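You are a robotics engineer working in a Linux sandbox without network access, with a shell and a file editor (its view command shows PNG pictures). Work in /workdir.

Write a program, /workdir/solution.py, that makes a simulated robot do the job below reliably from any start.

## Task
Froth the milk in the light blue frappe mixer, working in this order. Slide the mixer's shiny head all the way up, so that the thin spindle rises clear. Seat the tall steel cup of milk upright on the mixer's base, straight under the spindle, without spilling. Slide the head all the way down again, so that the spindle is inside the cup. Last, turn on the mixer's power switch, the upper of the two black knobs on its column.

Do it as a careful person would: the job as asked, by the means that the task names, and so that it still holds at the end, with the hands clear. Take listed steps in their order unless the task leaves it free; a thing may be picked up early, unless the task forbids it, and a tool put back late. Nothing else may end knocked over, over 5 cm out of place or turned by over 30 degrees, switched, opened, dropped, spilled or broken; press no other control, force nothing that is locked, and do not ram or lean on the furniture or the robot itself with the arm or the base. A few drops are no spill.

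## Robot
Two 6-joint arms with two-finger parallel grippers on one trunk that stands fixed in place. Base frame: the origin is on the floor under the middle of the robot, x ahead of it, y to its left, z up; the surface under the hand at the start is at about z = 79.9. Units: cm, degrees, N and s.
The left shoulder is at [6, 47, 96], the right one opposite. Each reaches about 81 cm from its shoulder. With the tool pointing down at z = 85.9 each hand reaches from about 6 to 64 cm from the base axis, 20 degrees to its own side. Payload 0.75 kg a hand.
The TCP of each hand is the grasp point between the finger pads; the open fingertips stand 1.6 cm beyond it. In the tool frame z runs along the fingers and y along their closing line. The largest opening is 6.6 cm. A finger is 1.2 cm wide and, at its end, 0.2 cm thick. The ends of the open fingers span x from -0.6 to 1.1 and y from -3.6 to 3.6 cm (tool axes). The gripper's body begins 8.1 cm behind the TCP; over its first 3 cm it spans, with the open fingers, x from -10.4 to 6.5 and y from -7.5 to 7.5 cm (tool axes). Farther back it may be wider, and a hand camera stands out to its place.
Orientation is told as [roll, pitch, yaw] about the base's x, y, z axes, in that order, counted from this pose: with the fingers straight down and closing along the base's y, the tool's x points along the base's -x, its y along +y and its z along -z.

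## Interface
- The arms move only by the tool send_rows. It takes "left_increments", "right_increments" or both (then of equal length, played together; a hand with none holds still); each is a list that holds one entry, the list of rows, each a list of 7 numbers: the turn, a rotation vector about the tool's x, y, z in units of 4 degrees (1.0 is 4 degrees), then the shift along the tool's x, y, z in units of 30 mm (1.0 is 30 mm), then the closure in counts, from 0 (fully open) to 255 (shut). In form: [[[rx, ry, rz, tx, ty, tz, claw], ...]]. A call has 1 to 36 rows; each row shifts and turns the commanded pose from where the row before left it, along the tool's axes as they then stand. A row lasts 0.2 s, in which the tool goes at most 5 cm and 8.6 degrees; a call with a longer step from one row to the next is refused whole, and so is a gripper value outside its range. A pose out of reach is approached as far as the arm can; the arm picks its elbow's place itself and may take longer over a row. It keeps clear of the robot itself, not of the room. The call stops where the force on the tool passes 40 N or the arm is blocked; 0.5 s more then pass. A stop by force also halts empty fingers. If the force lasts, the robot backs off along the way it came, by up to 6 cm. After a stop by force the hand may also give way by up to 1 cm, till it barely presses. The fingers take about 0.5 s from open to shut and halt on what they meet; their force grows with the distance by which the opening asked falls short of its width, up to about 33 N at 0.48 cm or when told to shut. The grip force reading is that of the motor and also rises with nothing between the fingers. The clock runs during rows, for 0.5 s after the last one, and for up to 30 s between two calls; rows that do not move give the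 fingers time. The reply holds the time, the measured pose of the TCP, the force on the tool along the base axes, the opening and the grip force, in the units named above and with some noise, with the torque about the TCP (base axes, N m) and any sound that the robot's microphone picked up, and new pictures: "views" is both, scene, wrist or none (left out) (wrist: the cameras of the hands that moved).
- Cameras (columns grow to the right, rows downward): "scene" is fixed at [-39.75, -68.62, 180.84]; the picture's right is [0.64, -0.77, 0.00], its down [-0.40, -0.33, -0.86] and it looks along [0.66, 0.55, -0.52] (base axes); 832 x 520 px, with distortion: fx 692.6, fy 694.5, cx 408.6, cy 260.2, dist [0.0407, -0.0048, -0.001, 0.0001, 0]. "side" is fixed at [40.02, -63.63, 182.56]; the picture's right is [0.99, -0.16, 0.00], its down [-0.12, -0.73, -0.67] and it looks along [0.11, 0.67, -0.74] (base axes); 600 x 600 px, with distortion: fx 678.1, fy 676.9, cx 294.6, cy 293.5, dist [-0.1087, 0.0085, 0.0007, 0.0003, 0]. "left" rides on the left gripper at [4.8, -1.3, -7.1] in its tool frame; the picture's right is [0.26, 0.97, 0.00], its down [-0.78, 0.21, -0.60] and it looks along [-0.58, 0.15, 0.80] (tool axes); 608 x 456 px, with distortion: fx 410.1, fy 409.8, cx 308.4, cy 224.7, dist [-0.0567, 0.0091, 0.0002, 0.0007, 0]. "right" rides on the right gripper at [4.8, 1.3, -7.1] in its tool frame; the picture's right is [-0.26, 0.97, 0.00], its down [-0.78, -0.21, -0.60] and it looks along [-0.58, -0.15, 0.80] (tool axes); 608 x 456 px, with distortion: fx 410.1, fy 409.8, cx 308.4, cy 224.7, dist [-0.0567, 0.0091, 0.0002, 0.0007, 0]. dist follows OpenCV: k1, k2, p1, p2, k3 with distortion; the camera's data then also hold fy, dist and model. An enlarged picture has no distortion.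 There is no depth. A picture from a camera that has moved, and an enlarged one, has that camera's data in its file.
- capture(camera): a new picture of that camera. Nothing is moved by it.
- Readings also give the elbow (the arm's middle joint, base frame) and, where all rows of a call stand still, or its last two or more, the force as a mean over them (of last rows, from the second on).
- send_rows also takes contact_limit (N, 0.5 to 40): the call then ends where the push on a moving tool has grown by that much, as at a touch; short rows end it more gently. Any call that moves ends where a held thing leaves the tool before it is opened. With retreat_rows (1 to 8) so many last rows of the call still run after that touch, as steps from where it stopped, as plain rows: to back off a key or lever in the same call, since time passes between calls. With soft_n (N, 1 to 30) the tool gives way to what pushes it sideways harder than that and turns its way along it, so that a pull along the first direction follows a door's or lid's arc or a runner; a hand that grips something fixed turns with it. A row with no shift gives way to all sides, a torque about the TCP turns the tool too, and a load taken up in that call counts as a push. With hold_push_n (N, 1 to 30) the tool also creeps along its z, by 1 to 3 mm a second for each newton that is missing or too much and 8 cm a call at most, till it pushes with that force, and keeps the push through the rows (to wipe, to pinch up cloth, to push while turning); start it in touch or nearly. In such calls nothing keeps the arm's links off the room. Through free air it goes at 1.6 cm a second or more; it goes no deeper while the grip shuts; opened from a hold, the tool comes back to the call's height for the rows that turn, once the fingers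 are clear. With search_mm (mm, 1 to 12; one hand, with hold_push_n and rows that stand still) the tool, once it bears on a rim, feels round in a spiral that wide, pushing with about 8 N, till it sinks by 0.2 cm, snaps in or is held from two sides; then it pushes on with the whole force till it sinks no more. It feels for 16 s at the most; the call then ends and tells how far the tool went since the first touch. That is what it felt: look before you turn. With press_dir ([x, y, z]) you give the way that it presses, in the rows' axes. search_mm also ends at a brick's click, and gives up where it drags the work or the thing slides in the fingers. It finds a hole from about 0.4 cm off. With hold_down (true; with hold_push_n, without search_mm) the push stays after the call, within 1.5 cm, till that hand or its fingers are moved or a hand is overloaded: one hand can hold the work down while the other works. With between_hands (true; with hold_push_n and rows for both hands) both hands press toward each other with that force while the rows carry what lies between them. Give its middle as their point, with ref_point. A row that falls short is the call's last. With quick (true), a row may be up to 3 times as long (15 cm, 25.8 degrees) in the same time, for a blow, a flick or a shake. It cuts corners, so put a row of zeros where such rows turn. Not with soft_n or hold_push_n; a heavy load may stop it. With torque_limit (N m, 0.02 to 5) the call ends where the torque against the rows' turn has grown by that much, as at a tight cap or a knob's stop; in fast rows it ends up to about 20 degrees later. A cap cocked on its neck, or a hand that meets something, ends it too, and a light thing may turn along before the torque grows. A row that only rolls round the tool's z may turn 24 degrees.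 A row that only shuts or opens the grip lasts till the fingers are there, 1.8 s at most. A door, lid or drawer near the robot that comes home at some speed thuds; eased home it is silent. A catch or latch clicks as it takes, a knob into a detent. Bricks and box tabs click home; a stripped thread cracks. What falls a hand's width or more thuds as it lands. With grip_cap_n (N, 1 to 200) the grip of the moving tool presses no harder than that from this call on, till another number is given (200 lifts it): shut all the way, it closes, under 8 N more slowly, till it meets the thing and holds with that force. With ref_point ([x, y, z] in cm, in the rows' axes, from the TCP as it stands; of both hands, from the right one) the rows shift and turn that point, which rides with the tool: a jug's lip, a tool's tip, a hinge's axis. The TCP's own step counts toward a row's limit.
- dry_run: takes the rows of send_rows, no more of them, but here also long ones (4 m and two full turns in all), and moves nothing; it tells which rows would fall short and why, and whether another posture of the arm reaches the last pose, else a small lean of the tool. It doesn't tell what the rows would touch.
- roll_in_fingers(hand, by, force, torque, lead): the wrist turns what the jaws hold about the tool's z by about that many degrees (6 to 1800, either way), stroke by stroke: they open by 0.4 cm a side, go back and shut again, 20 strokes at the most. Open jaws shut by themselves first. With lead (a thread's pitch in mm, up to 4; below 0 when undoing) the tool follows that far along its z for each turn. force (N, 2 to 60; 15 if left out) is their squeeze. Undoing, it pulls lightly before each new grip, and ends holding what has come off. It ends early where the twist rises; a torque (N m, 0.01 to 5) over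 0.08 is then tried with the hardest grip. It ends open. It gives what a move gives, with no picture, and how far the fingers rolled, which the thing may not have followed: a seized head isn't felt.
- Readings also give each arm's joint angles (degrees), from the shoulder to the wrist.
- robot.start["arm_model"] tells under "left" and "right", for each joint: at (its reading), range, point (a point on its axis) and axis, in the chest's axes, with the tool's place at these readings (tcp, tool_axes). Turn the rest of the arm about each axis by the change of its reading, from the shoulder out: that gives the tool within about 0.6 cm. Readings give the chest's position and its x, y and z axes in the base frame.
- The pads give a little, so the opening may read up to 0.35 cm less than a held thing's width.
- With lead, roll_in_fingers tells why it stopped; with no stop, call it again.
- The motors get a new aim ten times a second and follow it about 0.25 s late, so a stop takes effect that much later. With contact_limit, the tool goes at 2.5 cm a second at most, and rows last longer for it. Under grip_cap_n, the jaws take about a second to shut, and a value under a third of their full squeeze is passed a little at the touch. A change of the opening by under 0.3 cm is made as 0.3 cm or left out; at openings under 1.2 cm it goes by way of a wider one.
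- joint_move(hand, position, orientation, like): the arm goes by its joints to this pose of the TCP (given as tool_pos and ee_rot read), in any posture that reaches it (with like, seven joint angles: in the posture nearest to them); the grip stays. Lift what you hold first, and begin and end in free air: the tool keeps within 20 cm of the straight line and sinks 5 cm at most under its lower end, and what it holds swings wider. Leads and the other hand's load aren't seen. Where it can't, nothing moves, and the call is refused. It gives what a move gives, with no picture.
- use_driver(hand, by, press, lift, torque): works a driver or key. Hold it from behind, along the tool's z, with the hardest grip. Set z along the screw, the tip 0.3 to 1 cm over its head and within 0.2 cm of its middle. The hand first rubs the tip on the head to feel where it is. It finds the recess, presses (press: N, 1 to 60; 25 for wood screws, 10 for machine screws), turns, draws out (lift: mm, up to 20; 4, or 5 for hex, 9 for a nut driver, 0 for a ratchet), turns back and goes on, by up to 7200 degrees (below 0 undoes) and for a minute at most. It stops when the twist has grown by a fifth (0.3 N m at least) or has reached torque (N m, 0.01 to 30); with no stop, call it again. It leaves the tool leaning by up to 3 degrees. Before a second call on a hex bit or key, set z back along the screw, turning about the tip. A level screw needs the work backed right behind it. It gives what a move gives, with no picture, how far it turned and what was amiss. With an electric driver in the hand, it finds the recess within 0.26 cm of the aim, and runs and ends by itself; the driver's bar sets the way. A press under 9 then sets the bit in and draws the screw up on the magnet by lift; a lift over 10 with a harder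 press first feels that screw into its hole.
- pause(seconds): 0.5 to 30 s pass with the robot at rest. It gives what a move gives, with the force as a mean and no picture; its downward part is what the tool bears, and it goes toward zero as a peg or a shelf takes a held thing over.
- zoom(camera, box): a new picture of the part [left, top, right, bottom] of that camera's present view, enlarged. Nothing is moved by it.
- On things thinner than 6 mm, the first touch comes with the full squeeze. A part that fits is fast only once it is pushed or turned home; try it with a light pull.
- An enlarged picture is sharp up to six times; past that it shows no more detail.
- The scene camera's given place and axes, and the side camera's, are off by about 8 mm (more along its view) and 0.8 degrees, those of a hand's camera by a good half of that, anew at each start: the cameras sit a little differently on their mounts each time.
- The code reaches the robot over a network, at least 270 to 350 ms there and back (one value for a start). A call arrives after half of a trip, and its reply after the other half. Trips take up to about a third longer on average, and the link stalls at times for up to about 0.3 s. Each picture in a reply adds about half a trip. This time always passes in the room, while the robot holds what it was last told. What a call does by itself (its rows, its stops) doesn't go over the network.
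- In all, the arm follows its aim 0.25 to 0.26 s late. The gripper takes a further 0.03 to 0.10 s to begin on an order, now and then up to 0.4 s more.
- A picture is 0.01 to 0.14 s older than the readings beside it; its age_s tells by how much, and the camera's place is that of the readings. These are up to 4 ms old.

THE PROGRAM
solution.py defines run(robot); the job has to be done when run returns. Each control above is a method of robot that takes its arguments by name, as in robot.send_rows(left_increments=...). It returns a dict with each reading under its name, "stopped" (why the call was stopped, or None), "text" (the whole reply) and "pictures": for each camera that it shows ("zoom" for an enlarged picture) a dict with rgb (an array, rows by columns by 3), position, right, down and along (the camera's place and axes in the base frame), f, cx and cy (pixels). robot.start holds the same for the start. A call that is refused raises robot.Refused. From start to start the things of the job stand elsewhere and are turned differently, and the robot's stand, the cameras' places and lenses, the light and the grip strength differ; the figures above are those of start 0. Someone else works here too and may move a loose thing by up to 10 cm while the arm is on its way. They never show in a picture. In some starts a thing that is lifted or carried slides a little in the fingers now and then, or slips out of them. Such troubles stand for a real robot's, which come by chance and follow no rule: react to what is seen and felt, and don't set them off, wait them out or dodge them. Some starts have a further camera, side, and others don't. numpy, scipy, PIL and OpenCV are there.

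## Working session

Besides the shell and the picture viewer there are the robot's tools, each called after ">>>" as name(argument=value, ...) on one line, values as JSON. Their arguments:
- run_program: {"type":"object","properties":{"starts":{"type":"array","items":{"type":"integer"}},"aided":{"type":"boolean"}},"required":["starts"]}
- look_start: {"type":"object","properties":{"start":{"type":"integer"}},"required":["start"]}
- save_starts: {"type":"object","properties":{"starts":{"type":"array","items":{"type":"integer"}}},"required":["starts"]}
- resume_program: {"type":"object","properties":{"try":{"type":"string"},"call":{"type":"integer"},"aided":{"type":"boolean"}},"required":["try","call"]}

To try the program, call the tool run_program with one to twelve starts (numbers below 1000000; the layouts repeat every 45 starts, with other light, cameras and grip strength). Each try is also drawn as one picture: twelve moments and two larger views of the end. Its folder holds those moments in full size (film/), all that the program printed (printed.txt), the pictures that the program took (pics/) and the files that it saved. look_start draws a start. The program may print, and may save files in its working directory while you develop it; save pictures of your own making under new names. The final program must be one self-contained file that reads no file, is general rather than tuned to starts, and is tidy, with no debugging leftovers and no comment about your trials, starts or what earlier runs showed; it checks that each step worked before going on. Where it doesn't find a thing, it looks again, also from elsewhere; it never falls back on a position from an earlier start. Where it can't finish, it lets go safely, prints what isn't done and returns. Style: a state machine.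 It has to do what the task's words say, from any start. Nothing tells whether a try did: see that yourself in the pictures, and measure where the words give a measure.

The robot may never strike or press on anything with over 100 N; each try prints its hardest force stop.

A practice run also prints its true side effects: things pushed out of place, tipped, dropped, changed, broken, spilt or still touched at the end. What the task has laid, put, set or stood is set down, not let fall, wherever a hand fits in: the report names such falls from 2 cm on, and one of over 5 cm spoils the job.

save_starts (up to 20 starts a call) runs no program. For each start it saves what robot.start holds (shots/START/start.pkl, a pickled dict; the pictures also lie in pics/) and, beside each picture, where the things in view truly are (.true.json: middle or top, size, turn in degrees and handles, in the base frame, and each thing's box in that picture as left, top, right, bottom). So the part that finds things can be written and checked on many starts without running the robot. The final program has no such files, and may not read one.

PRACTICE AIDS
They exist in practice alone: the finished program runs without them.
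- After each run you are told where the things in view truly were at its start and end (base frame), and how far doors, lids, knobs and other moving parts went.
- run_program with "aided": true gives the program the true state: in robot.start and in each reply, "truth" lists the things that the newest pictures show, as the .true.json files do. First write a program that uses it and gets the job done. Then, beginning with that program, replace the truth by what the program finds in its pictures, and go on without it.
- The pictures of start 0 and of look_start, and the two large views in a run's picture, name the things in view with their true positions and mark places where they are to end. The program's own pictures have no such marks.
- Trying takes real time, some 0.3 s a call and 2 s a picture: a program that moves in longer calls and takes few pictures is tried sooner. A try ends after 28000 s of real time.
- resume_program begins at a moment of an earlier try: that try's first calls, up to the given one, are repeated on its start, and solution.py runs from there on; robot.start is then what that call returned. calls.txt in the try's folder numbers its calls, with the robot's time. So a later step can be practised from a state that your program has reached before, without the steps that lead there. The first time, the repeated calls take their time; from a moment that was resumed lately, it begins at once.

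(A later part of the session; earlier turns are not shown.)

View /workdir/v/ends.png

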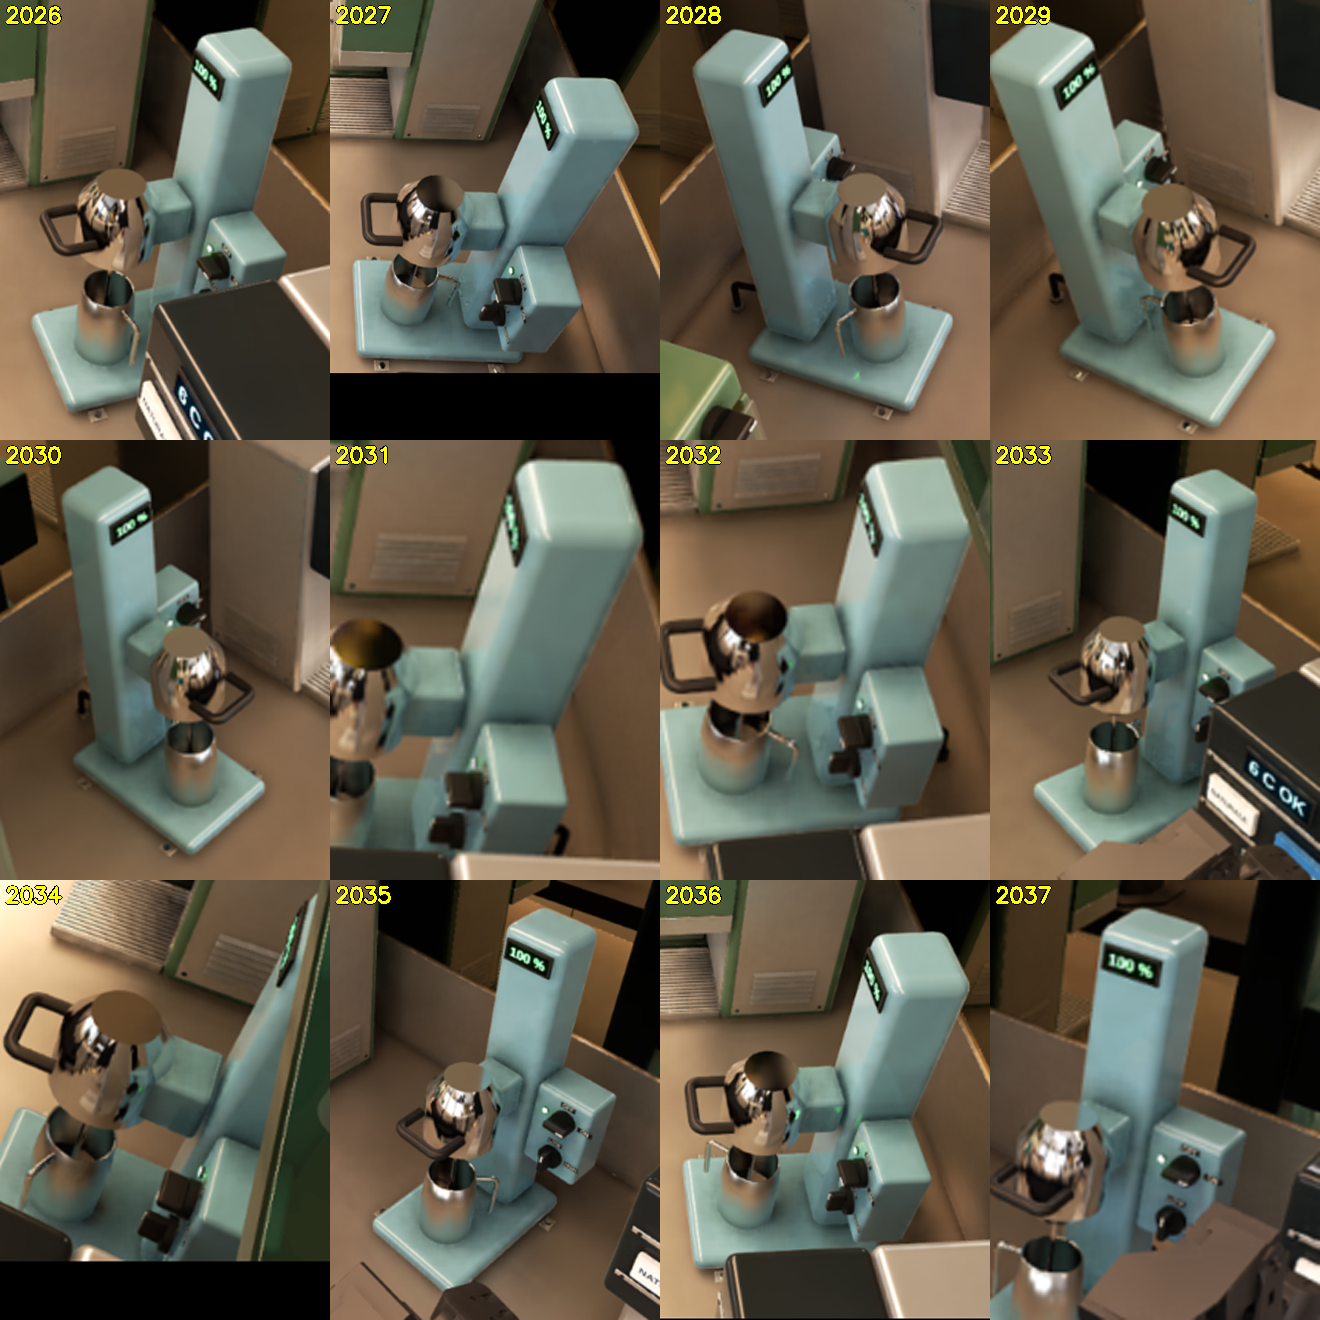

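>>> run_program(starts=[2038,2039,2040,2041,2042,2043,2044,2045,2046,2047,2048,2049])

```text
start 2038: the program ran to its end; ended at 445 s after 202 calls; force stops 4, the hardest at 44 N; side effects: none; picture: runs/054_start2038/film.png
truly, at the start (base frame, cm): mixer head middle [70.3, -19.0, 106.1], slid to 12.0 (shut 0.0, open 12.0); tall mixer cup middle [47.3, 3.5, 85.0], turned 27.0 degrees; mixer cup stand top [69.3, -19.1, 82.3], turned -83.0 degrees; power switch of the frappe mixer middle [79.2, -27.5, 104.8], turned to 0.0 degrees (shut 0.0, open 90.0); juicer cover middle [51.3, 34.9, 116.7], turned to 0.0 degrees (shut 0.0, open 95.0); juicer start key middle [51.6, 32.2, 131.3], slid to -0.0 (shut 0.0, open 0.4); left squeezing drum middle [60.4, 43.3, 118.3], turned to -0.0 degrees (shut 0.0, open 360.0); white-lidded ginseng canister middle [29.4, 62.8, 87.5], turned -83.0 degrees; mixer rinse key middle [47.4, 76.5, 102.5], slid to -0.0 (shut 0.0, open 0.4); right squeezing drum middle [62.0, 29.4, 118.3], turned to -0.0 degrees (shut 0.0, open 360.0); power switch of the orange juicer middle [52.2, 21.2, 131.3], turned to 90.0 degrees (shut 0.0, open 90.0); sparkling water key middle [63.9, -63.0, 113.8], slid to -0.0 (shut 0.0, open 0.4); peel drawer middle [56.4, 45.9, 87.7], slid to 0.0 (shut 0.0, open 11.0); powder door middle [47.6, 85.0, 122.4], turned to 0.0 degrees (shut 0.0, open 95.0); ginseng key middle [46.4, 84.9, 102.5], slid to -0.0 (shut 0.0, open 0.4)
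truly, at the end (base frame, cm): mixer head middle [70.3, -19.0, 106.1], slid to 12.0 (shut 0.0, open 12.0); tall mixer cup middle [68.5, -17.6, 88.0], turned -60.0 degrees; mixer cup stand top [69.3, -19.1, 82.3], turned -83.0 degrees; power switch of the frappe mixer middle [79.2, -27.5, 104.8], turned to 90.0 degrees (shut 0.0, open 90.0); juicer cover middle [51.3, 34.9, 116.7], turned to 0.0 degrees (shut 0.0, open 95.0); juicer start key middle [51.6, 32.2, 131.3], slid to -0.0 (shut 0.0, open 0.4); left squeezing drum middle [60.4, 43.3, 118.3], turned to -0.0 degrees (shut 0.0, open 360.0); white-lidded ginseng canister middle [29.4, 62.8, 87.5], turned -83.0 degrees; mixer rinse key middle [47.4, 76.5, 102.5], slid to -0.0 (shut 0.0, open 0.4); right squeezing drum middle [62.0, 29.4, 118.3], turned to -0.0 degrees (shut 0.0, open 360.0); power switch of the orange juicer middle [52.2, 21.2, 131.3], turned to 90.0 degrees (shut 0.0, open 90.0); sparkling water key middle [63.9, -63.0, 113.8], slid to -0.0 (shut 0.0, open 0.4); peel drawer middle [56.4, 45.9, 87.7], slid to 0.0 (shut 0.0, open 11.0); powder door middle [47.6, 85.0, 122.4], turned to 0.0 degrees (shut 0.0, open 95.0); ginseng key middle [46.4, 84.9, 102.5], slid to -0.0 (shut 0.0, open 0.4)
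truly, parts that move: mixer head slides from 0 (shut) to 120 (open) mm: 120 at the start, -0 to 120 on the way, 120 at the end; power switch of the frappe mixer turns from 0 (shut) to 90 (open) degrees: 0 at the start, 0 to 90 on the way, 90 at the end; juicer cover turns from 0 (shut) to 95 (open) degrees: 0 at the start, 0 to 0 on the way, 0 at the end; juicer start key slides from 0 (shut) to 4 (open) mm: -0 at the start, -0 to -0 on the way, -0 at the end; left squeezing drum turns from 0 (shut) to 360 (open) degrees: -0 at the start, -0 to -0 on the way, -0 at the end; mixer rinse key slides from 0 (shut) to 4 (open) mm: -0 at the start, -0 to -0 on the way, -0 at the end; right squeezing drum turns from 0 (shut) to 360 (open) degrees: -0 at the start, -0 to -0 on the way, -0 at the end; power switch of the orange juicer turns from 0 (shut) to 90 (open) degrees: 90 at the start, 90 to 90 on the way, 90 at the end
Done: the cup is seated, the head is down and the power is on.

start 2039: the program ran to its end; ended at 341 s after 152 calls; force stops 0; side effects: none; picture: runs/054_start2039/film.png
truly, at the start (base frame, cm): mixer head middle [64.9, -4.3, 106.1], slid to 12.0 (shut 0.0, open 12.0); tall mixer cup middle [57.8, 27.2, 84.9], turned -126.0 degrees; mixer cup stand top [63.9, -4.2, 82.2], turned -94.0 degrees; power switch of the frappe mixer middle [72.0, -14.3, 104.7], turned to 0.0 degrees (shut 0.0, open 90.0); sparkling water key middle [50.1, -46.2, 113.7], slid to -0.0 (shut 0.0, open 0.4); still water key middle [50.9, -36.3, 113.7], slid to -0.0 (shut 0.0, open 0.4); juicer cover middle [56.7, 52.3, 116.6], turned to 0.0 degrees (shut 0.0, open 95.0); power switch of the orange juicer middle [54.9, 38.6, 131.2],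 turned to 90.0 degrees (shut 0.0, open 90.0); juicer start key middle [56.5, 49.6, 131.2], slid to -0.0 (shut 0.0, open 0.4); right squeezing drum middle [66.2, 44.8, 118.2], turned to -0.0 degrees (shut 0.0, open 360.0); power switch of the cream whipper middle [49.1, -76.8, 99.2], turned to 90.0 degrees (shut 0.0, open 90.0)
truly, at the end (base frame, cm): mixer head middle [64.9, -4.3, 106.1], slid to 12.0 (shut 0.0, open 12.0); tall mixer cup middle [65.5, -4.8, 87.9], turned 156.0 degrees; mixer cup stand top [63.9, -4.2, 82.2], turned -94.0 degrees; power switch of the frappe mixer middle [72.0, -14.3, 104.7], turned to 90.0 degrees (shut 0.0, open 90.0); sparkling water key middle [50.1, -46.2, 113.7], slid to -0.0 (shut 0.0, open 0.4); still water key middle [50.9, -36.3, 113.7], slid to -0.0 (shut 0.0, open 0.4); juicer cover middle [56.7, 52.3, 116.6], turned to 0.0 degrees (shut 0.0, open 95.0); power switch of the orange juicer middle [54.9, 38.6, 131.2], turned to 90.0 degrees (shut 0.0, open 90.0); juicer start key middle [56.5, 49.6, 131.2], slid to -0.0 (shut 0.0, open 0.4); right squeezing drum middle [66.2, 44.8, 118.2], turned to -0.0 degrees (shut 0.0, open 360.0); power switch of the cream whipper middle [49.1, -76.8, 99.2], turned to 90.0 degrees (shut 0.0, open 90.0)
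truly, parts that move: mixer head slides from 0 (shut) to 120 (open) mm: 120 at the start, -0 to 120 on the way, 120 at the end; power switch of the frappe mixer turns from 0 (shut) to 90 (open) degrees: 0 at the start, 0 to 90 on the way, 90 at the end; sparkling water key slides from 0 (shut) to 4 (open) mm: -0 at the start, -0 to -0 on the way, -0 at the end; still water key slides from 0 (shut) to 4 (open) mm: -0 at the start, -0 to -0 on the way, -0 at the end; juicer cover turns from 0 (shut) to 95 (open) degrees: 0 at the start, 0 to 0 on the way, 0 at the end; power switch of the orange juicer turns from 0 (shut) to 90 (open) degrees: 90 at the start, 90 to 90 on the way, 90 at the end; juicer start key slides from 0 (shut) to 4 (open) mm: -0 at the start, -0 to -0 on the way, -0 at the end; right squeezing drum turns from 0 (shut) to 360 (open) degrees: -0 at the start, -0 to -0 on the way, -0 at the end
Done: the cup is seated, the head is down and the power is on.

start 2040: the program ran to its end; ended at 280 s after 124 calls; force stops 0; side effects: none; picture: runs/054_start2040/film.png
truly, at the start (base frame, cm): mixer head middle [62.3, -1.0, 107.0], slid to 12.0 (shut 0.0, open 12.0); tall mixer cup middle [58.8, 16.6, 85.8], turned -62.0 degrees; mixer cup stand top [61.3, -1.0, 83.1], turned -90.0 degrees; power switch of the frappe mixer middle [70.2, -10.5, 105.6], turned to 0.0 degrees (shut 0.0, open 90.0); sparkling water key middle [50.8, -44.0, 114.6], slid to -0.0 (shut 0.0, open 0.4); juicer cover middle [49.8, 54.8, 117.5], turned to 0.0 degrees (shut 0.0, open 95.0); still water key middle [50.8, -34.0, 114.6], slid to -0.0 (shut 0.0, open 0.4); power switch of the orange juicer middle [49.0, 41.0, 132.1], turned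 to 90.0 degrees (shut 0.0, open 90.0); juicer start key middle [49.8, 52.0, 132.1], slid to -0.0 (shut 0.0, open 0.4); right squeezing drum middle [59.8, 48.0, 119.1], turned to -0.0 degrees (shut 0.0, open 360.0); left squeezing drum middle [59.8, 62.0, 119.1], turned to -0.0 degrees (shut 0.0, open 360.0); power switch of the cream whipper middle [52.2, -74.5, 100.1], turned to 90.0 degrees (shut 0.0, open 90.0); peel drawer middle [56.2, 65.0, 88.5], slid to 0.0 (shut 0.0, open 11.0)
truly, at the end (base frame, cm): mixer head middle [62.3, -1.0, 107.0], slid to 12.0 (shut 0.0, open 12.0); tall mixer cup middle [60.3, 0.2, 88.8], turned -47.0 degrees; mixer cup stand top [61.3, -1.0, 83.1], turned -90.0 degrees; power switch of the frappe mixer middle [70.2, -10.5, 105.6], turned to 89.8 degrees (shut 0.0, open 90.0); sparkling water key middle [50.8, -44.0, 114.6], slid to -0.0 (shut 0.0, open 0.4); juicer cover middle [49.8, 54.8, 117.5], turned to 0.0 degrees (shut 0.0, open 95.0); still water key middle [50.8, -34.0, 114.6], slid to -0.0 (shut 0.0, open 0.4); power switch of the orange juicer middle [49.0, 41.0, 132.1], turned to 90.0 degrees (shut 0.0, open 90.0); juicer start key middle [49.8, 52.0, 132.1], slid to -0.0 (shut 0.0, open 0.4); right squeezing drum middle [59.8, 48.0, 119.1], turned to -0.0 degrees (shut 0.0, open 360.0); left squeezing drum middle [59.8, 62.0, 119.1], turned to -0.0 degrees (shut 0.0, open 360.0); power switch of the cream whipper middle [52.2, -74.5, 100.1], turned to 90.0 degrees (shut 0.0, open 90.0); peel drawer middle [56.2, 65.0, 88.5], slid to 0.0 (shut 0.0, open 11.0)
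truly, parts that move: mixer head slides from 0 (shut) to 120 (open) mm: 120 at the start, -0 to 120 on the way, 120 at the end; power switch of the frappe mixer turns from 0 (shut) to 90 (open) degrees: 0 at the start, 0 to 90 on the way, 89.8 at the end; sparkling water key slides from 0 (shut) to 4 (open) mm: -0 at the start, -0 to -0 on the way, -0 at the end; juicer cover turns from 0 (shut) to 95 (open) degrees: 0 at the start, 0 to 0 on the way, 0 at the end; still water key slides from 0 (shut) to 4 (open) mm: -0 at the start, -0 to -0 on the way, -0 at the end; power switch of the orange juicer turns from 0 (shut) to 90 (open) degrees: 90 at the start, 90 to 90 on the way, 90 at the end; juicer start key slides from 0 (shut) to 4 (open) mm: -0 at the start, -0 to -0 on the way, -0 at the end; right squeezing drum turns from 0 (shut) to 360 (open) degrees: -0 at the start, -0 to -0 on the way, -0 at the end
Done: the cup is seated, the head is down and the power is on.

start 2041: the program ran to its end; ended at 371 s after 170 calls; force stops 0; side effects: none; picture: runs/054_start2041/film.png
truly, at the start (base frame, cm): mixer head middle [64.8, -4.0, 107.1], slid to 12.0 (shut 0.0, open 12.0); tall mixer cup middle [57.5, 12.9, 86.0], turned -77.0 degrees; mixer cup stand top [63.8, -3.9, 83.2], turned -94.0 degrees; power switch of the frappe mixer middle [71.9, -14.0, 105.7], turned to 0.0 degrees (shut 0.0, open 90.0); sparkling water key middle [50.2, -46.1, 114.7], slid to -0.0 (shut 0.0, open 0.4); still water key middle [50.9, -36.1, 114.7], slid to -0.0 (shut 0.0, open 0.4); juicer cover middle [56.3, 52.5, 117.7], turned to 0.0 degrees (shut 0.0, open 95.0); power switch of the orange juicer middle [54.6, 38.8, 132.2], turned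 to 90.0 degrees (shut 0.0, open 90.0); juicer start key middle [56.1, 49.8, 132.2], slid to -0.0 (shut 0.0, open 0.4); soda gas valve middle [64.2, -58.1, 114.2], turned to 0.0 degrees (shut 0.0, open 180.0); right squeezing drum middle [65.8, 45.0, 119.2], turned to -0.0 degrees (shut 0.0, open 360.0); power switch of the cream whipper middle [49.4, -76.6, 100.2], turned to 90.0 degrees (shut 0.0, open 90.0)
truly, at the end (base frame, cm): mixer head middle [64.8, -4.0, 107.1], slid to 12.0 (shut 0.0, open 12.0); tall mixer cup middle [65.4, -3.5, 89.0], turned -177.0 degrees; mixer cup stand top [63.8, -3.9, 83.2], turned -94.0 degrees; power switch of the frappe mixer middle [71.9, -14.0, 105.7], turned to 89.9 degrees (shut 0.0, open 90.0); sparkling water key middle [50.2, -46.1, 114.7], slid to -0.0 (shut 0.0, open 0.4); still water key middle [50.9, -36.1, 114.7], slid to -0.0 (shut 0.0, open 0.4); juicer cover middle [56.3, 52.5, 117.7], turned to 0.0 degrees (shut 0.0, open 95.0); power switch of the orange juicer middle [54.6, 38.8, 132.2], turned to 90.0 degrees (shut 0.0, open 90.0); juicer start key middle [56.1, 49.8, 132.2], slid to -0.0 (shut 0.0, open 0.4); soda gas valve middle [64.2, -58.1, 114.2], turned to 0.0 degrees (shut 0.0, open 180.0); right squeezing drum middle [65.8, 45.0, 119.2], turned to -0.0 degrees (shut 0.0, open 360.0); power switch of the cream whipper middle [49.4, -76.6, 100.2], turned to 90.0 degrees (shut 0.0, open 90.0)
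truly, parts that move: mixer head slides from 0 (shut) to 120 (open) mm: 120 at the start, -0 to 120 on the way, 120 at the end; power switch of the frappe mixer turns from 0 (shut) to 90 (open) degrees: 0 at the start, 0 to 90 on the way, 89.9 at the end; sparkling water key slides from 0 (shut) to 4 (open) mm: -0 at the start, -0 to -0 on the way, -0 at the end; still water key slides from 0 (shut) to 4 (open) mm: -0 at the start, -0 to -0 on the way, -0 at the end; juicer cover turns from 0 (shut) to 95 (open) degrees: 0 at the start, 0 to 0 on the way, 0 at the end; power switch of the orange juicer turns from 0 (shut) to 90 (open) degrees: 90 at the start, 90 to 90 on the way, 90 at the end; juicer start key slides from 0 (shut) to 4 (open) mm: -0 at the start, -0 to -0 on the way, -0 at the end; soda gas valve turns from 0 (shut) to 180 (open) degrees: 0 at the start, 0 to 0 on the way, 0 at the end
Done: the cup is seated, the head is down and the power is on.

start 2042: the program ran to its end; ended at 245 s after 108 calls; force stops 0; side effects: none; picture: runs/054_start2042/film.png
truly, at the start (base frame, cm): mixer head middle [59.9, -0.5, 105.9], slid to 12.0 (shut 0.0, open 12.0); tall mixer cup middle [38.8, 14.6, 84.8], turned -127.0 degrees; mixer cup stand top [58.9, -0.5, 82.0], turned -90.0 degrees; power switch of the frappe mixer middle [67.8, -10.0, 104.5], turned to 0.0 degrees (shut 0.0, open 90.0); sparkling water key middle [48.5, -43.5, 113.5], slid to -0.0 (shut 0.0, open 0.4); juicer cover middle [47.3, 55.2, 116.5], turned to 0.0 degrees (shut 0.0, open 95.0); still water key middle [48.5, -33.5, 113.5], slid to -0.0 (shut 0.0, open 0.4); power switch of the orange juicer middle [46.6, 41.5, 131.0], turned to 90.0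 degrees (shut 0.0, open 90.0); juicer start key middle [47.3, 52.5, 131.0], slid to -0.0 (shut 0.0, open 0.4); right squeezing drum middle [57.3, 48.5, 118.0], turned to -0.0 degrees (shut 0.0, open 360.0); left squeezing drum middle [57.3, 62.5, 118.0], turned to -0.0 degrees (shut 0.0, open 360.0); soda gas valve middle [63.4, -54.5, 113.0], turned to 0.0 degrees (shut 0.0, open 180.0); power switch of the cream whipper middle [49.9, -74.0, 99.0], turned to 90.0 degrees (shut 0.0, open 90.0); peel drawer middle [53.7, 65.5, 87.5], slid to 0.0 (shut 0.0, open 11.0)
truly, at the end (base frame, cm): mixer head middle [59.9, -0.5, 105.9], slid to 12.0 (shut 0.0, open 12.0); tall mixer cup middle [60.5, 0.0, 87.8], turned -162.0 degrees; mixer cup stand top [58.9, -0.5, 82.0], turned -90.0 degrees; power switch of the frappe mixer middle [67.8, -10.0, 104.5], turned to 89.6 degrees (shut 0.0, open 90.0); sparkling water key middle [48.5, -43.5, 113.5], slid to -0.0 (shut 0.0, open 0.4); juicer cover middle [47.3, 55.2, 116.5], turned to 0.0 degrees (shut 0.0, open 95.0); still water key middle [48.5, -33.5, 113.5], slid to -0.0 (shut 0.0, open 0.4); power switch of the orange juicer middle [46.6, 41.5, 131.0], turned to 90.0 degrees (shut 0.0, open 90.0); juicer start key middle [47.3, 52.5, 131.0], slid to -0.0 (shut 0.0, open 0.4); right squeezing drum middle [57.3, 48.5, 118.0], turned to -0.0 degrees (shut 0.0, open 360.0); left squeezing drum middle [57.3, 62.5, 118.0], turned to -0.0 degrees (shut 0.0, open 360.0); soda gas valve middle [63.4, -54.5, 113.0], turned to 0.0 degrees (shut 0.0, open 180.0); power switch of the cream whipper middle [49.9, -74.0, 99.0], turned to 90.0 degrees (shut 0.0, open 90.0); peel drawer middle [53.7, 65.5, 87.5], slid to 0.0 (shut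 0.0, open 11.0)
truly, parts that move: mixer head slides from 0 (shut) to 120 (open) mm: 120 at the start, -0 to 120 on the way, 120 at the end; power switch of the frappe mixer turns from 0 (shut) to 90 (open) degrees: 0 at the start, 0 to 90 on the way, 89.6 at the end; sparkling water key slides from 0 (shut) to 4 (open) mm: -0 at the start, -0 to -0 on the way, -0 at the end; juicer cover turns from 0 (shut) to 95 (open) degrees: 0 at the start, 0 to 0 on the way, 0 at the end; still water key slides from 0 (shut) to 4 (open) mm: -0 at the start, -0 to -0 on the way, -0 at the end; power switch of the orange juicer turns from 0 (shut) to 90 (open) degrees: 90 at the start, 90 to 90 on the way, 90 at the end; juicer start key slides from 0 (shut) to 4 (open) mm: -0 at the start, -0 to -0 on the way, -0 at the end; right squeezing drum turns from 0 (shut) to 360 (open) degrees: -0 at the start, -0 to -0 on the way, -0 at the end
Done: the cup is seated, the head is down and the power is on.

start 2043: the program ran to its end; ended at 297 s after 134 calls; force stops 0; side effects: none; picture: runs/054_start2043/film.png
truly, at the start (base frame, cm): mixer head middle [64.3, 20.3, 107.5], slid to 12.0 (shut 0.0, open 12.0); tall mixer cup middle [65.5, 37.1, 86.3], turned 135.0 degrees; mixer cup stand top [63.4, 20.2, 83.6], turned -83.0 degrees; power switch of the frappe mixer middle [73.3, 11.8, 106.1], turned to 0.0 degrees (shut 0.0, open 90.0); power switch of the orange juicer middle [46.2, 60.4, 132.6], turned to 90.0 degrees (shut 0.0, open 90.0); juicer cover middle [45.3, 74.2, 118.0], turned to 0.0 degrees (shut 0.0, open 95.0); juicer start key middle [45.6, 71.5, 132.6], slid to -0.0 (shut 0.0, open 0.4); sparkling water key middle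 [58.1, -23.7, 115.1], slid to -0.0 (shut 0.0, open 0.4); power switch of the cream whipper middle [63.1, -53.8, 100.6], turned to 90.0 degrees (shut 0.0, open 90.0); cream key middle [65.3, -66.7, 109.1], slid to -0.0 (shut 0.0, open 0.4); still water key middle [56.9, -13.8, 115.1], slid to -0.0 (shut 0.0, open 0.4); left squeezing drum middle [54.3, 82.6, 119.6], turned to -0.0 degrees (shut 0.0, open 360.0)
truly, at the end (base frame, cm): mixer head middle [64.3, 20.3, 107.5], slid to 12.0 (shut 0.0, open 12.0); tall mixer cup middle [64.8, 19.3, 89.3], turned 144.0 degrees; mixer cup stand top [63.4, 20.2, 83.6], turned -83.0 degrees; power switch of the frappe mixer middle [73.3, 11.8, 106.1], turned to 90.0 degrees (shut 0.0, open 90.0); power switch of the orange juicer middle [46.2, 60.4, 132.6], turned to 90.0 degrees (shut 0.0, open 90.0); juicer cover middle [45.3, 74.2, 118.0], turned to 0.0 degrees (shut 0.0, open 95.0); juicer start key middle [45.6, 71.5, 132.6], slid to -0.0 (shut 0.0, open 0.4); sparkling water key middle [58.1, -23.7, 115.1], slid to -0.0 (shut 0.0, open 0.4); power switch of the cream whipper middle [63.1, -53.8, 100.6], turned to 90.0 degrees (shut 0.0, open 90.0); cream key middle [65.3, -66.7, 109.1], slid to -0.0 (shut 0.0, open 0.4); still water key middle [56.9, -13.8, 115.1], slid to -0.0 (shut 0.0, open 0.4); left squeezing drum middle [54.3, 82.6, 119.6], turned to -0.0 degrees (shut 0.0, open 360.0)
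truly, parts that move: mixer head slides from 0 (shut) to 120 (open) mm: 120 at the start, -0 to 120 on the way, 120 at the end; power switch of the frappe mixer turns from 0 (shut) to 90 (open) degrees: 0 at the start, 0 to 90 on the way, 90 at the end; power switch of the orange juicer turns from 0 (shut) to 90 (open) degrees: 90 at the start, 90 to 90 on the way, 90 at the end; juicer cover turns from 0 (shut) to 95 (open) degrees: 0 at the start, 0 to 0 on the way, 0 at the end; juicer start key slides from 0 (shut) to 4 (open) mm: -0 at the start, -0 to -0 on the way, -0 at the end; sparkling water key slides from 0 (shut) to 4 (open) mm: -0 at the start, -0 to -0 on the way, -0 at the end; power switch of the cream whipper turns from 0 (shut) to 90 (open) degrees: 90 at the start, 90 to 90 on the way, 90 at the end; cream key slides from 0 (shut) to 4 (open) mm: -0 at the start, -0 to -0 on the way, -0 at the end
Done: the cup is seated, the head is down and the power is on.

start 2044: the program ran to its end; ended at 255 s after 116 calls; force stops 0; side effects: none; picture: runs/054_start2044/film.png
truly, at the start (base frame, cm): mixer head middle [64.8, -39.4, 107.2], slid to 12.0 (shut 0.0, open 12.0); tall mixer cup middle [62.0, -15.0, 86.0], turned -110.0 degrees; mixer cup stand top [63.9, -39.3, 83.3], turned -93.0 degrees; power switch of the frappe mixer middle [72.3, -49.2, 105.8], turned to 0.0 degrees (shut 0.0, open 90.0); white-lidded ginseng canister middle [37.9, 48.0, 88.5], turned -93.0 degrees; mixer rinse key middle [58.0, 58.6, 103.5], slid to -0.0 (shut 0.0, open 0.4); still water key middle [51.8, -71.8, 114.8], slid to -0.0 (shut 0.0, open 0.4); powder door middle [59.6, 67.0, 123.4], turned to 0.0 degrees (shut 0.0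, open 95.0); ginseng key middle [58.4, 67.1, 103.5], slid to -0.0 (shut 0.0, open 0.4); juicer cover middle [55.0, 16.9, 117.7], turned to 0.0 degrees (shut 0.0, open 95.0); sparkling water key middle [51.3, -81.8, 114.8], slid to -0.0 (shut 0.0, open 0.4); mixer spindle middle [63.9, -39.3, 91.2], turned to 0.0 degrees (shut 0.0, open 360.0); barley key middle [58.8, 75.6, 103.5], slid to -0.0 (shut 0.0, open 0.4); juicer start key middle [54.9, 14.2, 132.3], slid to -0.0 (shut 0.0, open 0.4)
truly, at the end (base frame, cm): mixer head middle [64.8, -39.4, 107.2], slid to 12.0 (shut 0.0, open 12.0); tall mixer cup middle [65.5, -38.3, 89.0], turned -139.0 degrees; mixer cup stand top [63.9, -39.3, 83.3], turned -93.0 degrees; power switch of the frappe mixer middle [72.3, -49.2, 105.8], turned to 90.0 degrees (shut 0.0, open 90.0); white-lidded ginseng canister middle [37.9, 48.0, 88.5], turned -93.0 degrees; mixer rinse key middle [58.0, 58.6, 103.5], slid to -0.0 (shut 0.0, open 0.4); still water key middle [51.8, -71.8, 114.8], slid to -0.0 (shut 0.0, open 0.4); powder door middle [59.6, 67.0, 123.4], turned to 0.0 degrees (shut 0.0, open 95.0); ginseng key middle [58.4, 67.1, 103.5], slid to -0.0 (shut 0.0, open 0.4); juicer cover middle [55.0, 16.9, 117.7], turned to 0.0 degrees (shut 0.0, open 95.0); sparkling water key middle [51.3, -81.8, 114.8], slid to -0.0 (shut 0.0, open 0.4); barley key middle [58.8, 75.6, 103.5], slid to -0.0 (shut 0.0, open 0.4); mixer spindle middle [63.9, -39.3, 91.2], turned to 55123.1 degrees (shut 0.0, open 360.0); juicer start key middle [54.9, 14.2, 132.3], slid to -0.0 (shut 0.0, open 0.4)
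truly, parts that move: mixer head slides from 0 (shut) to 120 (open) mm: 120 at the start, -0 to 120 on the way, 120 at the end; power switch of the frappe mixer turns from 0 (shut) to 90 (open) degrees: 0 at the start, 0 to 90 on the way, 90 at the end; mixer rinse key slides from 0 (shut) to 4 (open) mm: -0 at the start, -0 to -0 on the way, -0 at the end; still water key slides from 0 (shut) to 4 (open) mm: -0 at the start, -0 to -0 on the way, -0 at the end; powder door turns from 0 (shut) to 95 (open) degrees: 0 at the start, 0 to 0 on the way, 0 at the end; ginseng key slides from 0 (shut) to 4 (open) mm: -0 at the start, -0 to -0 on the way, -0 at the end; juicer cover turns from 0 (shut) to 95 (open) degrees: 0 at the start, 0 to 0 on the way, 0 at the end; sparkling water key slides from 0 (shut) to 4 (open) mm: -0 at the start, -0 to -0 on the way, -0 at the end
Done: the cup is seated, the head is down and the power is on.

start 2045: the program ran to its end; ended at 392 s after 186 calls; force stops 1, the hardest at 40 N; side effects: none; picture: runs/054_start2045/film.png
truly, at the start (base frame, cm): mixer head middle [72.2, -14.3, 106.3], slid to 12.0 (shut 0.0, open 12.0); tall mixer cup middle [53.0, -6.1, 85.2], turned -95.0 degrees; mixer cup stand top [71.3, -14.4, 82.4], turned -85.0 degrees; power switch of the frappe mixer middle [80.9, -23.1, 104.9], turned to 0.0 degrees (shut 0.0, open 90.0); juicer cover middle [55.1, 40.2, 116.9], turned to 0.0 degrees (shut 0.0, open 95.0); juicer start key middle [55.3, 37.5, 131.4], slid to -0.0 (shut 0.0, open 0.4); still water key middle [63.6, -48.1, 113.9], slid to -0.0 (shut 0.0, open 0.4); left squeezing drum middle [64.4, 48.3, 118.4], turned to -0.0 degrees (shut 0.0, open 360.0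); white-lidded ginseng canister middle [34.1, 68.8, 87.6], turned -85.0 degrees; power switch of the orange juicer middle [55.5, 26.5, 131.4], turned to 90.0 degrees (shut 0.0, open 90.0); sparkling water key middle [64.4, -58.1, 113.9], slid to -0.0 (shut 0.0, open 0.4); right squeezing drum middle [65.6, 34.3, 118.4], turned to -0.0 degrees (shut 0.0, open 360.0); peel drawer middle [60.6, 51.0, 87.9], slid to 0.0 (shut 0.0, open 11.0); mixer rinse key middle [52.6, 81.9, 102.6], slid to -0.0 (shut 0.0, open 0.4)
truly, at the end (base frame, cm): mixer head middle [72.2, -14.3, 106.3], slid to 12.0 (shut 0.0, open 12.0); tall mixer cup middle [72.3, -12.9, 88.2], turned -129.0 degrees; mixer cup stand top [71.3, -14.4, 82.4], turned -85.0 degrees; power switch of the frappe mixer middle [80.9, -23.1, 104.9], turned to 90.0 degrees (shut 0.0, open 90.0); juicer cover middle [55.1, 40.2, 116.9], turned to 0.0 degrees (shut 0.0, open 95.0); juicer start key middle [55.3, 37.5, 131.4], slid to -0.0 (shut 0.0, open 0.4); still water key middle [63.6, -48.1, 113.9], slid to -0.0 (shut 0.0, open 0.4); left squeezing drum middle [64.4, 48.3, 118.4], turned to -0.0 degrees (shut 0.0, open 360.0); white-lidded ginseng canister middle [34.1, 68.8, 87.6], turned -85.0 degrees; sparkling water key middle [64.4, -58.1, 113.9], slid to -0.0 (shut 0.0, open 0.4); power switch of the orange juicer middle [55.5, 26.5, 131.4], turned to 90.0 degrees (shut 0.0, open 90.0); right squeezing drum middle [65.6, 34.3, 118.4], turned to -0.0 degrees (shut 0.0, open 360.0); peel drawer middle [60.6, 51.0, 87.9], slid to 0.0 (shut 0.0, open 11.0); mixer rinse key middle [52.6, 81.9, 102.6], slid to -0.0 (shut 0.0, open 0.4)
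truly, parts that move: mixer head slides from 0 (shut) to 120 (open) mm: 120 at the start, -0 to 120 on the way, 120 at the end; power switch of the frappe mixer turns from 0 (shut) to 90 (open) degrees: 0 at the start, 0 to 90 on the way, 90 at the end; juicer cover turns from 0 (shut) to 95 (open) degrees: 0 at the start, 0 to 0 on the way, 0 at the end; juicer start key slides from 0 (shut) to 4 (open) mm: -0 at the start, -0 to -0 on the way, -0 at the end; still water key slides from 0 (shut) to 4 (open) mm: -0 at the start, -0 to -0 on the way, -0 at the end; left squeezing drum turns from 0 (shut) to 360 (open) degrees: -0 at the start, -0 to -0 on the way, -0 at the end; power switch of the orange juicer turns from 0 (shut) to 90 (open) degrees: 90 at the start, 90 to 90 on the way, 90 at the end; sparkling water key slides from 0 (shut) to 4 (open) mm: -0 at the start, -0 to -0 on the way, -0 at the end
Done: the cup is seated, the head is down and the power is on.

start 2046: the program ran to its end; ended at 307 s after 142 calls; force stops 0; side effects: none; picture: runs/054_start2046/film.png
truly, at the start (base frame, cm): mixer head middle [63.7, -1.8, 107.5], slid to 12.0 (shut 0.0, open 12.0); tall mixer cup middle [61.4, 12.4, 86.4], turned 15.0 degrees; mixer cup stand top [62.7, -1.8, 83.6], turned -91.0 degrees; power switch of the frappe mixer middle [71.4, -11.5, 106.2], turned to 0.0 degrees (shut 0.0, open 90.0); sparkling water key middle [51.3, -44.6, 115.2], slid to -0.0 (shut 0.0, open 0.4); juicer cover middle [52.4, 54.2, 118.1], turned to 0.0 degrees (shut 0.0, open 95.0); still water key middle [51.5, -34.6, 115.2], slid to -0.0 (shut 0.0, open 0.4); power switch of the orange juicer middle [51.3, 40.5, 132.6], turned to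 90.0 degrees (shut 0.0, open 90.0); juicer start key middle [52.3, 51.4, 132.6], slid to -0.0 (shut 0.0, open 0.4); right squeezing drum middle [62.2, 47.2, 119.6], turned to -0.0 degrees (shut 0.0, open 360.0); left squeezing drum middle [62.5, 61.2, 119.6], turned to -0.0 degrees (shut 0.0, open 360.0); soda gas valve middle [65.9, -55.9, 114.6], turned to 0.0 degrees (shut 0.0, open 180.0); power switch of the cream whipper middle [52.0, -75.1, 100.6], turned to 90.0 degrees (shut 0.0, open 90.0); peel drawer middle [59.0, 64.3, 89.1], slid to 0.0 (shut 0.0, open 11.0)
truly, at the end (base frame, cm): mixer head middle [63.7, -1.8, 107.5], slid to 12.0 (shut 0.0, open 12.0); tall mixer cup middle [61.4, -0.6, 89.4], turned -39.0 degrees; mixer cup stand top [62.7, -1.8, 83.6], turned -91.0 degrees; power switch of the frappe mixer middle [71.4, -11.5, 106.2], turned to 90.0 degrees (shut 0.0, open 90.0); sparkling water key middle [51.3, -44.6, 115.2], slid to -0.0 (shut 0.0, open 0.4); juicer cover middle [52.4, 54.2, 118.1], turned to 0.0 degrees (shut 0.0, open 95.0); still water key middle [51.5, -34.6, 115.2], slid to -0.0 (shut 0.0, open 0.4); power switch of the orange juicer middle [51.3, 40.5, 132.6], turned to 90.0 degrees (shut 0.0, open 90.0); juicer start key middle [52.3, 51.4, 132.6], slid to -0.0 (shut 0.0, open 0.4); right squeezing drum middle [62.2, 47.2, 119.6], turned to -0.0 degrees (shut 0.0, open 360.0); left squeezing drum middle [62.5, 61.2, 119.6], turned to -0.0 degrees (shut 0.0, open 360.0); soda gas valve middle [65.9, -55.9, 114.6], turned to 0.0 degrees (shut 0.0, open 180.0); power switch of the cream whipper middle [52.0, -75.1, 100.6], turned to 90.0 degrees (shut 0.0, open 90.0); peel drawer middle [59.0, 64.3, 89.1], slid to 0.0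 (shut 0.0, open 11.0)
truly, parts that move: mixer head slides from 0 (shut) to 120 (open) mm: 120 at the start, -0 to 120 on the way, 120 at the end; power switch of the frappe mixer turns from 0 (shut) to 90 (open) degrees: 0 at the start, 0 to 90 on the way, 90 at the end; sparkling water key slides from 0 (shut) to 4 (open) mm: -0 at the start, -0 to -0 on the way, -0 at the end; juicer cover turns from 0 (shut) to 95 (open) degrees: 0 at the start, 0 to 0 on the way, 0 at the end; still water key slides from 0 (shut) to 4 (open) mm: -0 at the start, -0 to -0 on the way, -0 at the end; power switch of the orange juicer turns from 0 (shut) to 90 (open) degrees: 90 at the start, 90 to 90 on the way, 90 at the end; juicer start key slides from 0 (shut) to 4 (open) mm: -0 at the start, -0 to -0 on the way, -0 at the end; right squeezing drum turns from 0 (shut) to 360 (open) degrees: -0 at the start, -0 to -0 on the way, -0 at the end
Done: the cup is seated, the head is down and the power is on.

start 2047: the program ran to its end; ended at 288 s after 118 calls; force stops 1, the hardest at 40 N; side effects: none; picture: runs/054_start2047/film.png
truly, at the start (base frame, cm): mixer head middle [62.5, 3.8, 107.9], slid to 12.0 (shut 0.0, open 12.0); tall mixer cup middle [42.0, 36.8, 86.7], turned 125.0 degrees; mixer cup stand top [61.5, 3.8, 84.0], turned -92.0 degrees; power switch of the frappe mixer middle [70.0, -6.0, 106.5], turned to 0.0 degrees (shut 0.0, open 90.0); sparkling water key middle [49.2, -38.7, 115.5], slid to -0.0 (shut 0.0, open 0.4); juicer cover middle [52.4, 60.0, 118.4], turned to 0.0 degrees (shut 0.0, open 95.0); still water key middle [49.6, -28.7, 115.5], slid to -0.0 (shut 0.0, open 0.4); power switch of the orange juicer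 middle [51.0, 46.3, 133.0], turned to 90.0 degrees (shut 0.0, open 90.0); juicer start key middle [52.2, 57.3, 133.0], slid to -0.0 (shut 0.0, open 0.4); right squeezing drum middle [62.1, 52.9, 120.0], turned to -0.0 degrees (shut 0.0, open 360.0); power switch of the cream whipper middle [49.3, -69.2, 101.0], turned to 90.0 degrees (shut 0.0, open 90.0); left squeezing drum middle [62.6, 66.8, 120.0], turned to -0.0 degrees (shut 0.0, open 360.0); cream well lid middle [57.4, -76.1, 122.5], turned to -0.0 degrees (shut 0.0, open 88.0)
truly, at the end (base frame, cm): mixer head middle [62.5, 3.8, 107.9], slid to 12.0 (shut 0.0, open 12.0); tall mixer cup middle [63.5, 3.5, 89.7], turned 165.0 degrees; mixer cup stand top [61.5, 3.8, 84.0], turned -92.0 degrees; power switch of the frappe mixer middle [70.0, -6.0, 106.5], turned to 90.0 degrees (shut 0.0, open 90.0); sparkling water key middle [49.2, -38.7, 115.5], slid to -0.0 (shut 0.0, open 0.4); juicer cover middle [52.4, 60.0, 118.4], turned to 0.0 degrees (shut 0.0, open 95.0); still water key middle [49.6, -28.7, 115.5], slid to -0.0 (shut 0.0, open 0.4); power switch of the orange juicer middle [51.0, 46.3, 133.0], turned to 90.0 degrees (shut 0.0, open 90.0); juicer start key middle [52.2, 57.3, 133.0], slid to -0.0 (shut 0.0, open 0.4); power switch of the cream whipper middle [49.3, -69.2, 101.0], turned to 90.0 degrees (shut 0.0, open 90.0); right squeezing drum middle [62.1, 52.9, 120.0], turned to -0.0 degrees (shut 0.0, open 360.0); left squeezing drum middle [62.6, 66.8, 120.0], turned to -0.0 degrees (shut 0.0, open 360.0); cream well lid middle [57.4, -76.1, 122.5], turned to -0.0 degrees (shut 0.0, open 88.0)
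truly, parts that move: mixer head slides from 0 (shut) to 120 (open) mm: 120 at the start, -0 to 120 on the way, 120 at the end; power switch of the frappe mixer turns from 0 (shut) to 90 (open) degrees: 0 at the start, 0 to 90 on the way, 90 at the end; sparkling water key slides from 0 (shut) to 4 (open) mm: -0 at the start, -0 to -0 on the way, -0 at the end; juicer cover turns from 0 (shut) to 95 (open) degrees: 0 at the start, 0 to 0 on the way, 0 at the end; still water key slides from 0 (shut) to 4 (open) mm: -0 at the start, -0 to -0 on the way, -0 at the end; power switch of the orange juicer turns from 0 (shut) to 90 (open) degrees: 90 at the start, 90 to 90 on the way, 90 at the end; juicer start key slides from 0 (shut) to 4 (open) mm: -0 at the start, -0 to -0 on the way, -0 at the end; right squeezing drum turns from 0 (shut) to 360 (open) degrees: -0 at the start, -0 to -0 on the way, -0 at the end
Done: the cup is seated, the head is down and the power is on.

start 2048: the program ran to its end; ended at 298 s after 134 calls; force stops 0; side effects: none; picture: runs/054_start2048/film.png
truly, at the start (base frame, cm): mixer head middle [65.9, -10.7, 107.6], slid to 12.0 (shut 0.0, open 12.0); tall mixer cup middle [49.5, 15.1, 86.4], turned 175.0 degrees; mixer cup stand top [64.9, -10.7, 83.7], turned -93.0 degrees; power switch of the frappe mixer middle [73.2, -20.7, 106.2], turned to 0.0 degrees (shut 0.0, open 90.0); sparkling water key middle [51.9, -53.0, 115.2], slid to -0.0 (shut 0.0, open 0.4); still water key middle [52.5, -43.0, 115.2], slid to -0.0 (shut 0.0, open 0.4); juicer cover middle [56.8, 45.7, 118.1], turned to 0.0 degrees (shut 0.0, open 95.0); juicer start key middle [56.7, 42.9, 132.7], slid to -0.0 (shut 0.0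, open 0.4); power switch of the orange juicer middle [55.3, 32.0, 132.7], turned to 90.0 degrees (shut 0.0, open 90.0); right squeezing drum middle [66.4, 38.3, 119.7], turned to -0.0 degrees (shut 0.0, open 360.0); left squeezing drum middle [67.2, 52.3, 119.7], turned to -0.0 degrees (shut 0.0, open 360.0); soda gas valve middle [66.0, -64.8, 114.7], turned to 0.0 degrees (shut 0.0, open 180.0); white-lidded ginseng canister middle [40.2, 77.0, 88.9], turned -93.0 degrees; peel drawer middle [63.8, 55.5, 89.1], slid to 0.0 (shut 0.0, open 11.0); power switch of the cream whipper middle [51.4, -83.5, 100.7], turned to 90.0 degrees (shut 0.0, open 90.0)
truly, at the end (base frame, cm): mixer head middle [65.9, -10.7, 107.6], slid to 12.0 (shut 0.0, open 12.0); tall mixer cup middle [65.2, -12.2, 89.4], turned 95.0 degrees; mixer cup stand top [64.9, -10.7, 83.7], turned -93.0 degrees; power switch of the frappe mixer middle [73.2, -20.7, 106.2], turned to 90.0 degrees (shut 0.0, open 90.0); sparkling water key middle [51.9, -53.0, 115.2], slid to -0.0 (shut 0.0, open 0.4); still water key middle [52.5, -43.0, 115.2], slid to -0.0 (shut 0.0, open 0.4); juicer cover middle [56.8, 45.7, 118.1], turned to 0.0 degrees (shut 0.0, open 95.0); juicer start key middle [56.7, 42.9, 132.7], slid to -0.0 (shut 0.0, open 0.4); power switch of the orange juicer middle [55.3, 32.0, 132.7], turned to 90.0 degrees (shut 0.0, open 90.0); right squeezing drum middle [66.4, 38.3, 119.7], turned to -0.0 degrees (shut 0.0, open 360.0); left squeezing drum middle [67.2, 52.3, 119.7], turned to -0.0 degrees (shut 0.0, open 360.0); soda gas valve middle [66.0, -64.8, 114.7], turned to 0.0 degrees (shut 0.0, open 180.0); white-lidded ginseng canister middle [40.2, 77.0, 88.9], turned -93.0 degrees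; peel drawer middle [63.8, 55.5, 89.1], slid to 0.0 (shut 0.0, open 11.0); power switch of the cream whipper middle [51.4, -83.5, 100.7], turned to 90.0 degrees (shut 0.0, open 90.0)
truly, parts that move: mixer head slides from 0 (shut) to 120 (open) mm: 120 at the start, -0 to 120 on the way, 120 at the end; power switch of the frappe mixer turns from 0 (shut) to 90 (open) degrees: 0 at the start, 0 to 90 on the way, 90 at the end; sparkling water key slides from 0 (shut) to 4 (open) mm: -0 at the start, -0 to -0 on the way, -0 at the end; still water key slides from 0 (shut) to 4 (open) mm: -0 at the start, -0 to -0 on the way, -0 at the end; juicer cover turns from 0 (shut) to 95 (open) degrees: 0 at the start, 0 to 0 on the way, 0 at the end; juicer start key slides from 0 (shut) to 4 (open) mm: -0 at the start, -0 to -0 on the way, -0 at the end; power switch of the orange juicer turns from 0 (shut) to 90 (open) degrees: 90 at the start, 90 to 90 on the way, 90 at the end; right squeezing drum turns from 0 (shut) to 360 (open) degrees: -0 at the start, -0 to -0 on the way, -0 at the end
Done: the cup is seated, the head is down and the power is on.

start 2049: the program ran to its end; ended at 282 s after 127 calls; force stops 0; side effects: none; picture: runs/054_start2049/film.png
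truly, at the start (base frame, cm): mixer head middle [61.9, -0.7, 106.8], slid to 12.0 (shut 0.0, open 12.0); tall mixer cup middle [42.9, 8.6, 85.7], turned 29.0 degrees; mixer cup stand top [61.0, -0.7, 82.9], turned -87.0 degrees; power switch of the frappe mixer middle [70.2, -9.8, 105.4], turned to 0.0 degrees (shut 0.0, open 90.0); juicer cover middle [46.9, 54.4, 117.4], turned to 0.0 degrees (shut 0.0, open 95.0); sparkling water key middle [52.5, -44.2, 114.4], slid to -0.0 (shut 0.0, open 0.4); juicer start key middle [47.0, 51.7, 131.9], slid to -0.0 (shut 0.0, open 0.4); power switch of the orange juicer middle [46.8, 40.6, 131.9], turned to 90.0 degrees (shut 0.0, open 90.0); still water key middle [52.0, -34.2, 114.4], slid to -0.0 (shut 0.0, open 0.4); right squeezing drum middle [57.2, 48.1, 118.9], turned to -0.0 degrees (shut 0.0, open 360.0); left squeezing drum middle [56.5, 62.1, 118.9], turned to -0.0 degrees (shut 0.0, open 360.0); peel drawer middle [52.8, 65.0, 88.4], slid to 0.0 (shut 0.0, open 11.0); power switch of the cream whipper middle [55.2, -74.6, 99.9], turned to 90.0 degrees (shut 0.0, open 90.0)
truly, at the end (base frame, cm): mixer head middle [61.9, -0.7, 106.8], slid to 12.0 (shut 0.0, open 12.0); tall mixer cup middle [60.0, -2.3, 88.7], turned 54.0 degrees; mixer cup stand top [61.0, -0.7, 82.9], turned -87.0 degrees; power switch of the frappe mixer middle [70.2, -9.8, 105.4], turned to 89.6 degrees (shut 0.0, open 90.0); juicer cover middle [46.9, 54.4, 117.4], turned to 0.0 degrees (shut 0.0, open 95.0); sparkling water key middle [52.5, -44.2, 114.4], slid to -0.0 (shut 0.0, open 0.4); juicer start key middle [47.0, 51.7, 131.9], slid to -0.0 (shut 0.0, open 0.4); power switch of the orange juicer middle [46.8, 40.6, 131.9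], turned to 90.0 degrees (shut 0.0, open 90.0); still water key middle [52.0, -34.2, 114.4], slid to -0.0 (shut 0.0, open 0.4); right squeezing drum middle [57.2, 48.1, 118.9], turned to -0.0 degrees (shut 0.0, open 360.0); left squeezing drum middle [56.5, 62.1, 118.9], turned to -0.0 degrees (shut 0.0, open 360.0); peel drawer middle [52.8, 65.0, 88.4], slid to 0.0 (shut 0.0, open 11.0); power switch of the cream whipper middle [55.2, -74.6, 99.9], turned to 90.0 degrees (shut 0.0, open 90.0)
truly, parts that move: mixer head slides from 0 (shut) to 120 (open) mm: 120 at the start, -0 to 120 on the way, 120 at the end; power switch of the frappe mixer turns from 0 (shut) to 90 (open) degrees: 0 at the start, 0 to 90 on the way, 89.6 at the end; juicer cover turns from 0 (shut) to 95 (open) degrees: 0 at the start, 0 to 0 on the way, 0 at the end; sparkling water key slides from 0 (shut) to 4 (open) mm: -0 at the start, -0 to -0 on the way, -0 at the end; juicer start key slides from 0 (shut) to 4 (open) mm: -0 at the start, -0 to -0 on the way, -0 at the end; power switch of the orange juicer turns from 0 (shut) to 90 (open) degrees: 90 at the start, 90 to 90 on the way, 90 at the end; still water key slides from 0 (shut) to 4 (open) mm: -0 at the start, -0 to -0 on the way, -0 at the end; right squeezing drum turns from 0 (shut) to 360 (open) degrees: -0 at the start, -0 to -0 on the way, -0 at the end
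Done: the cup is seated, the head is down and the power is on.
```

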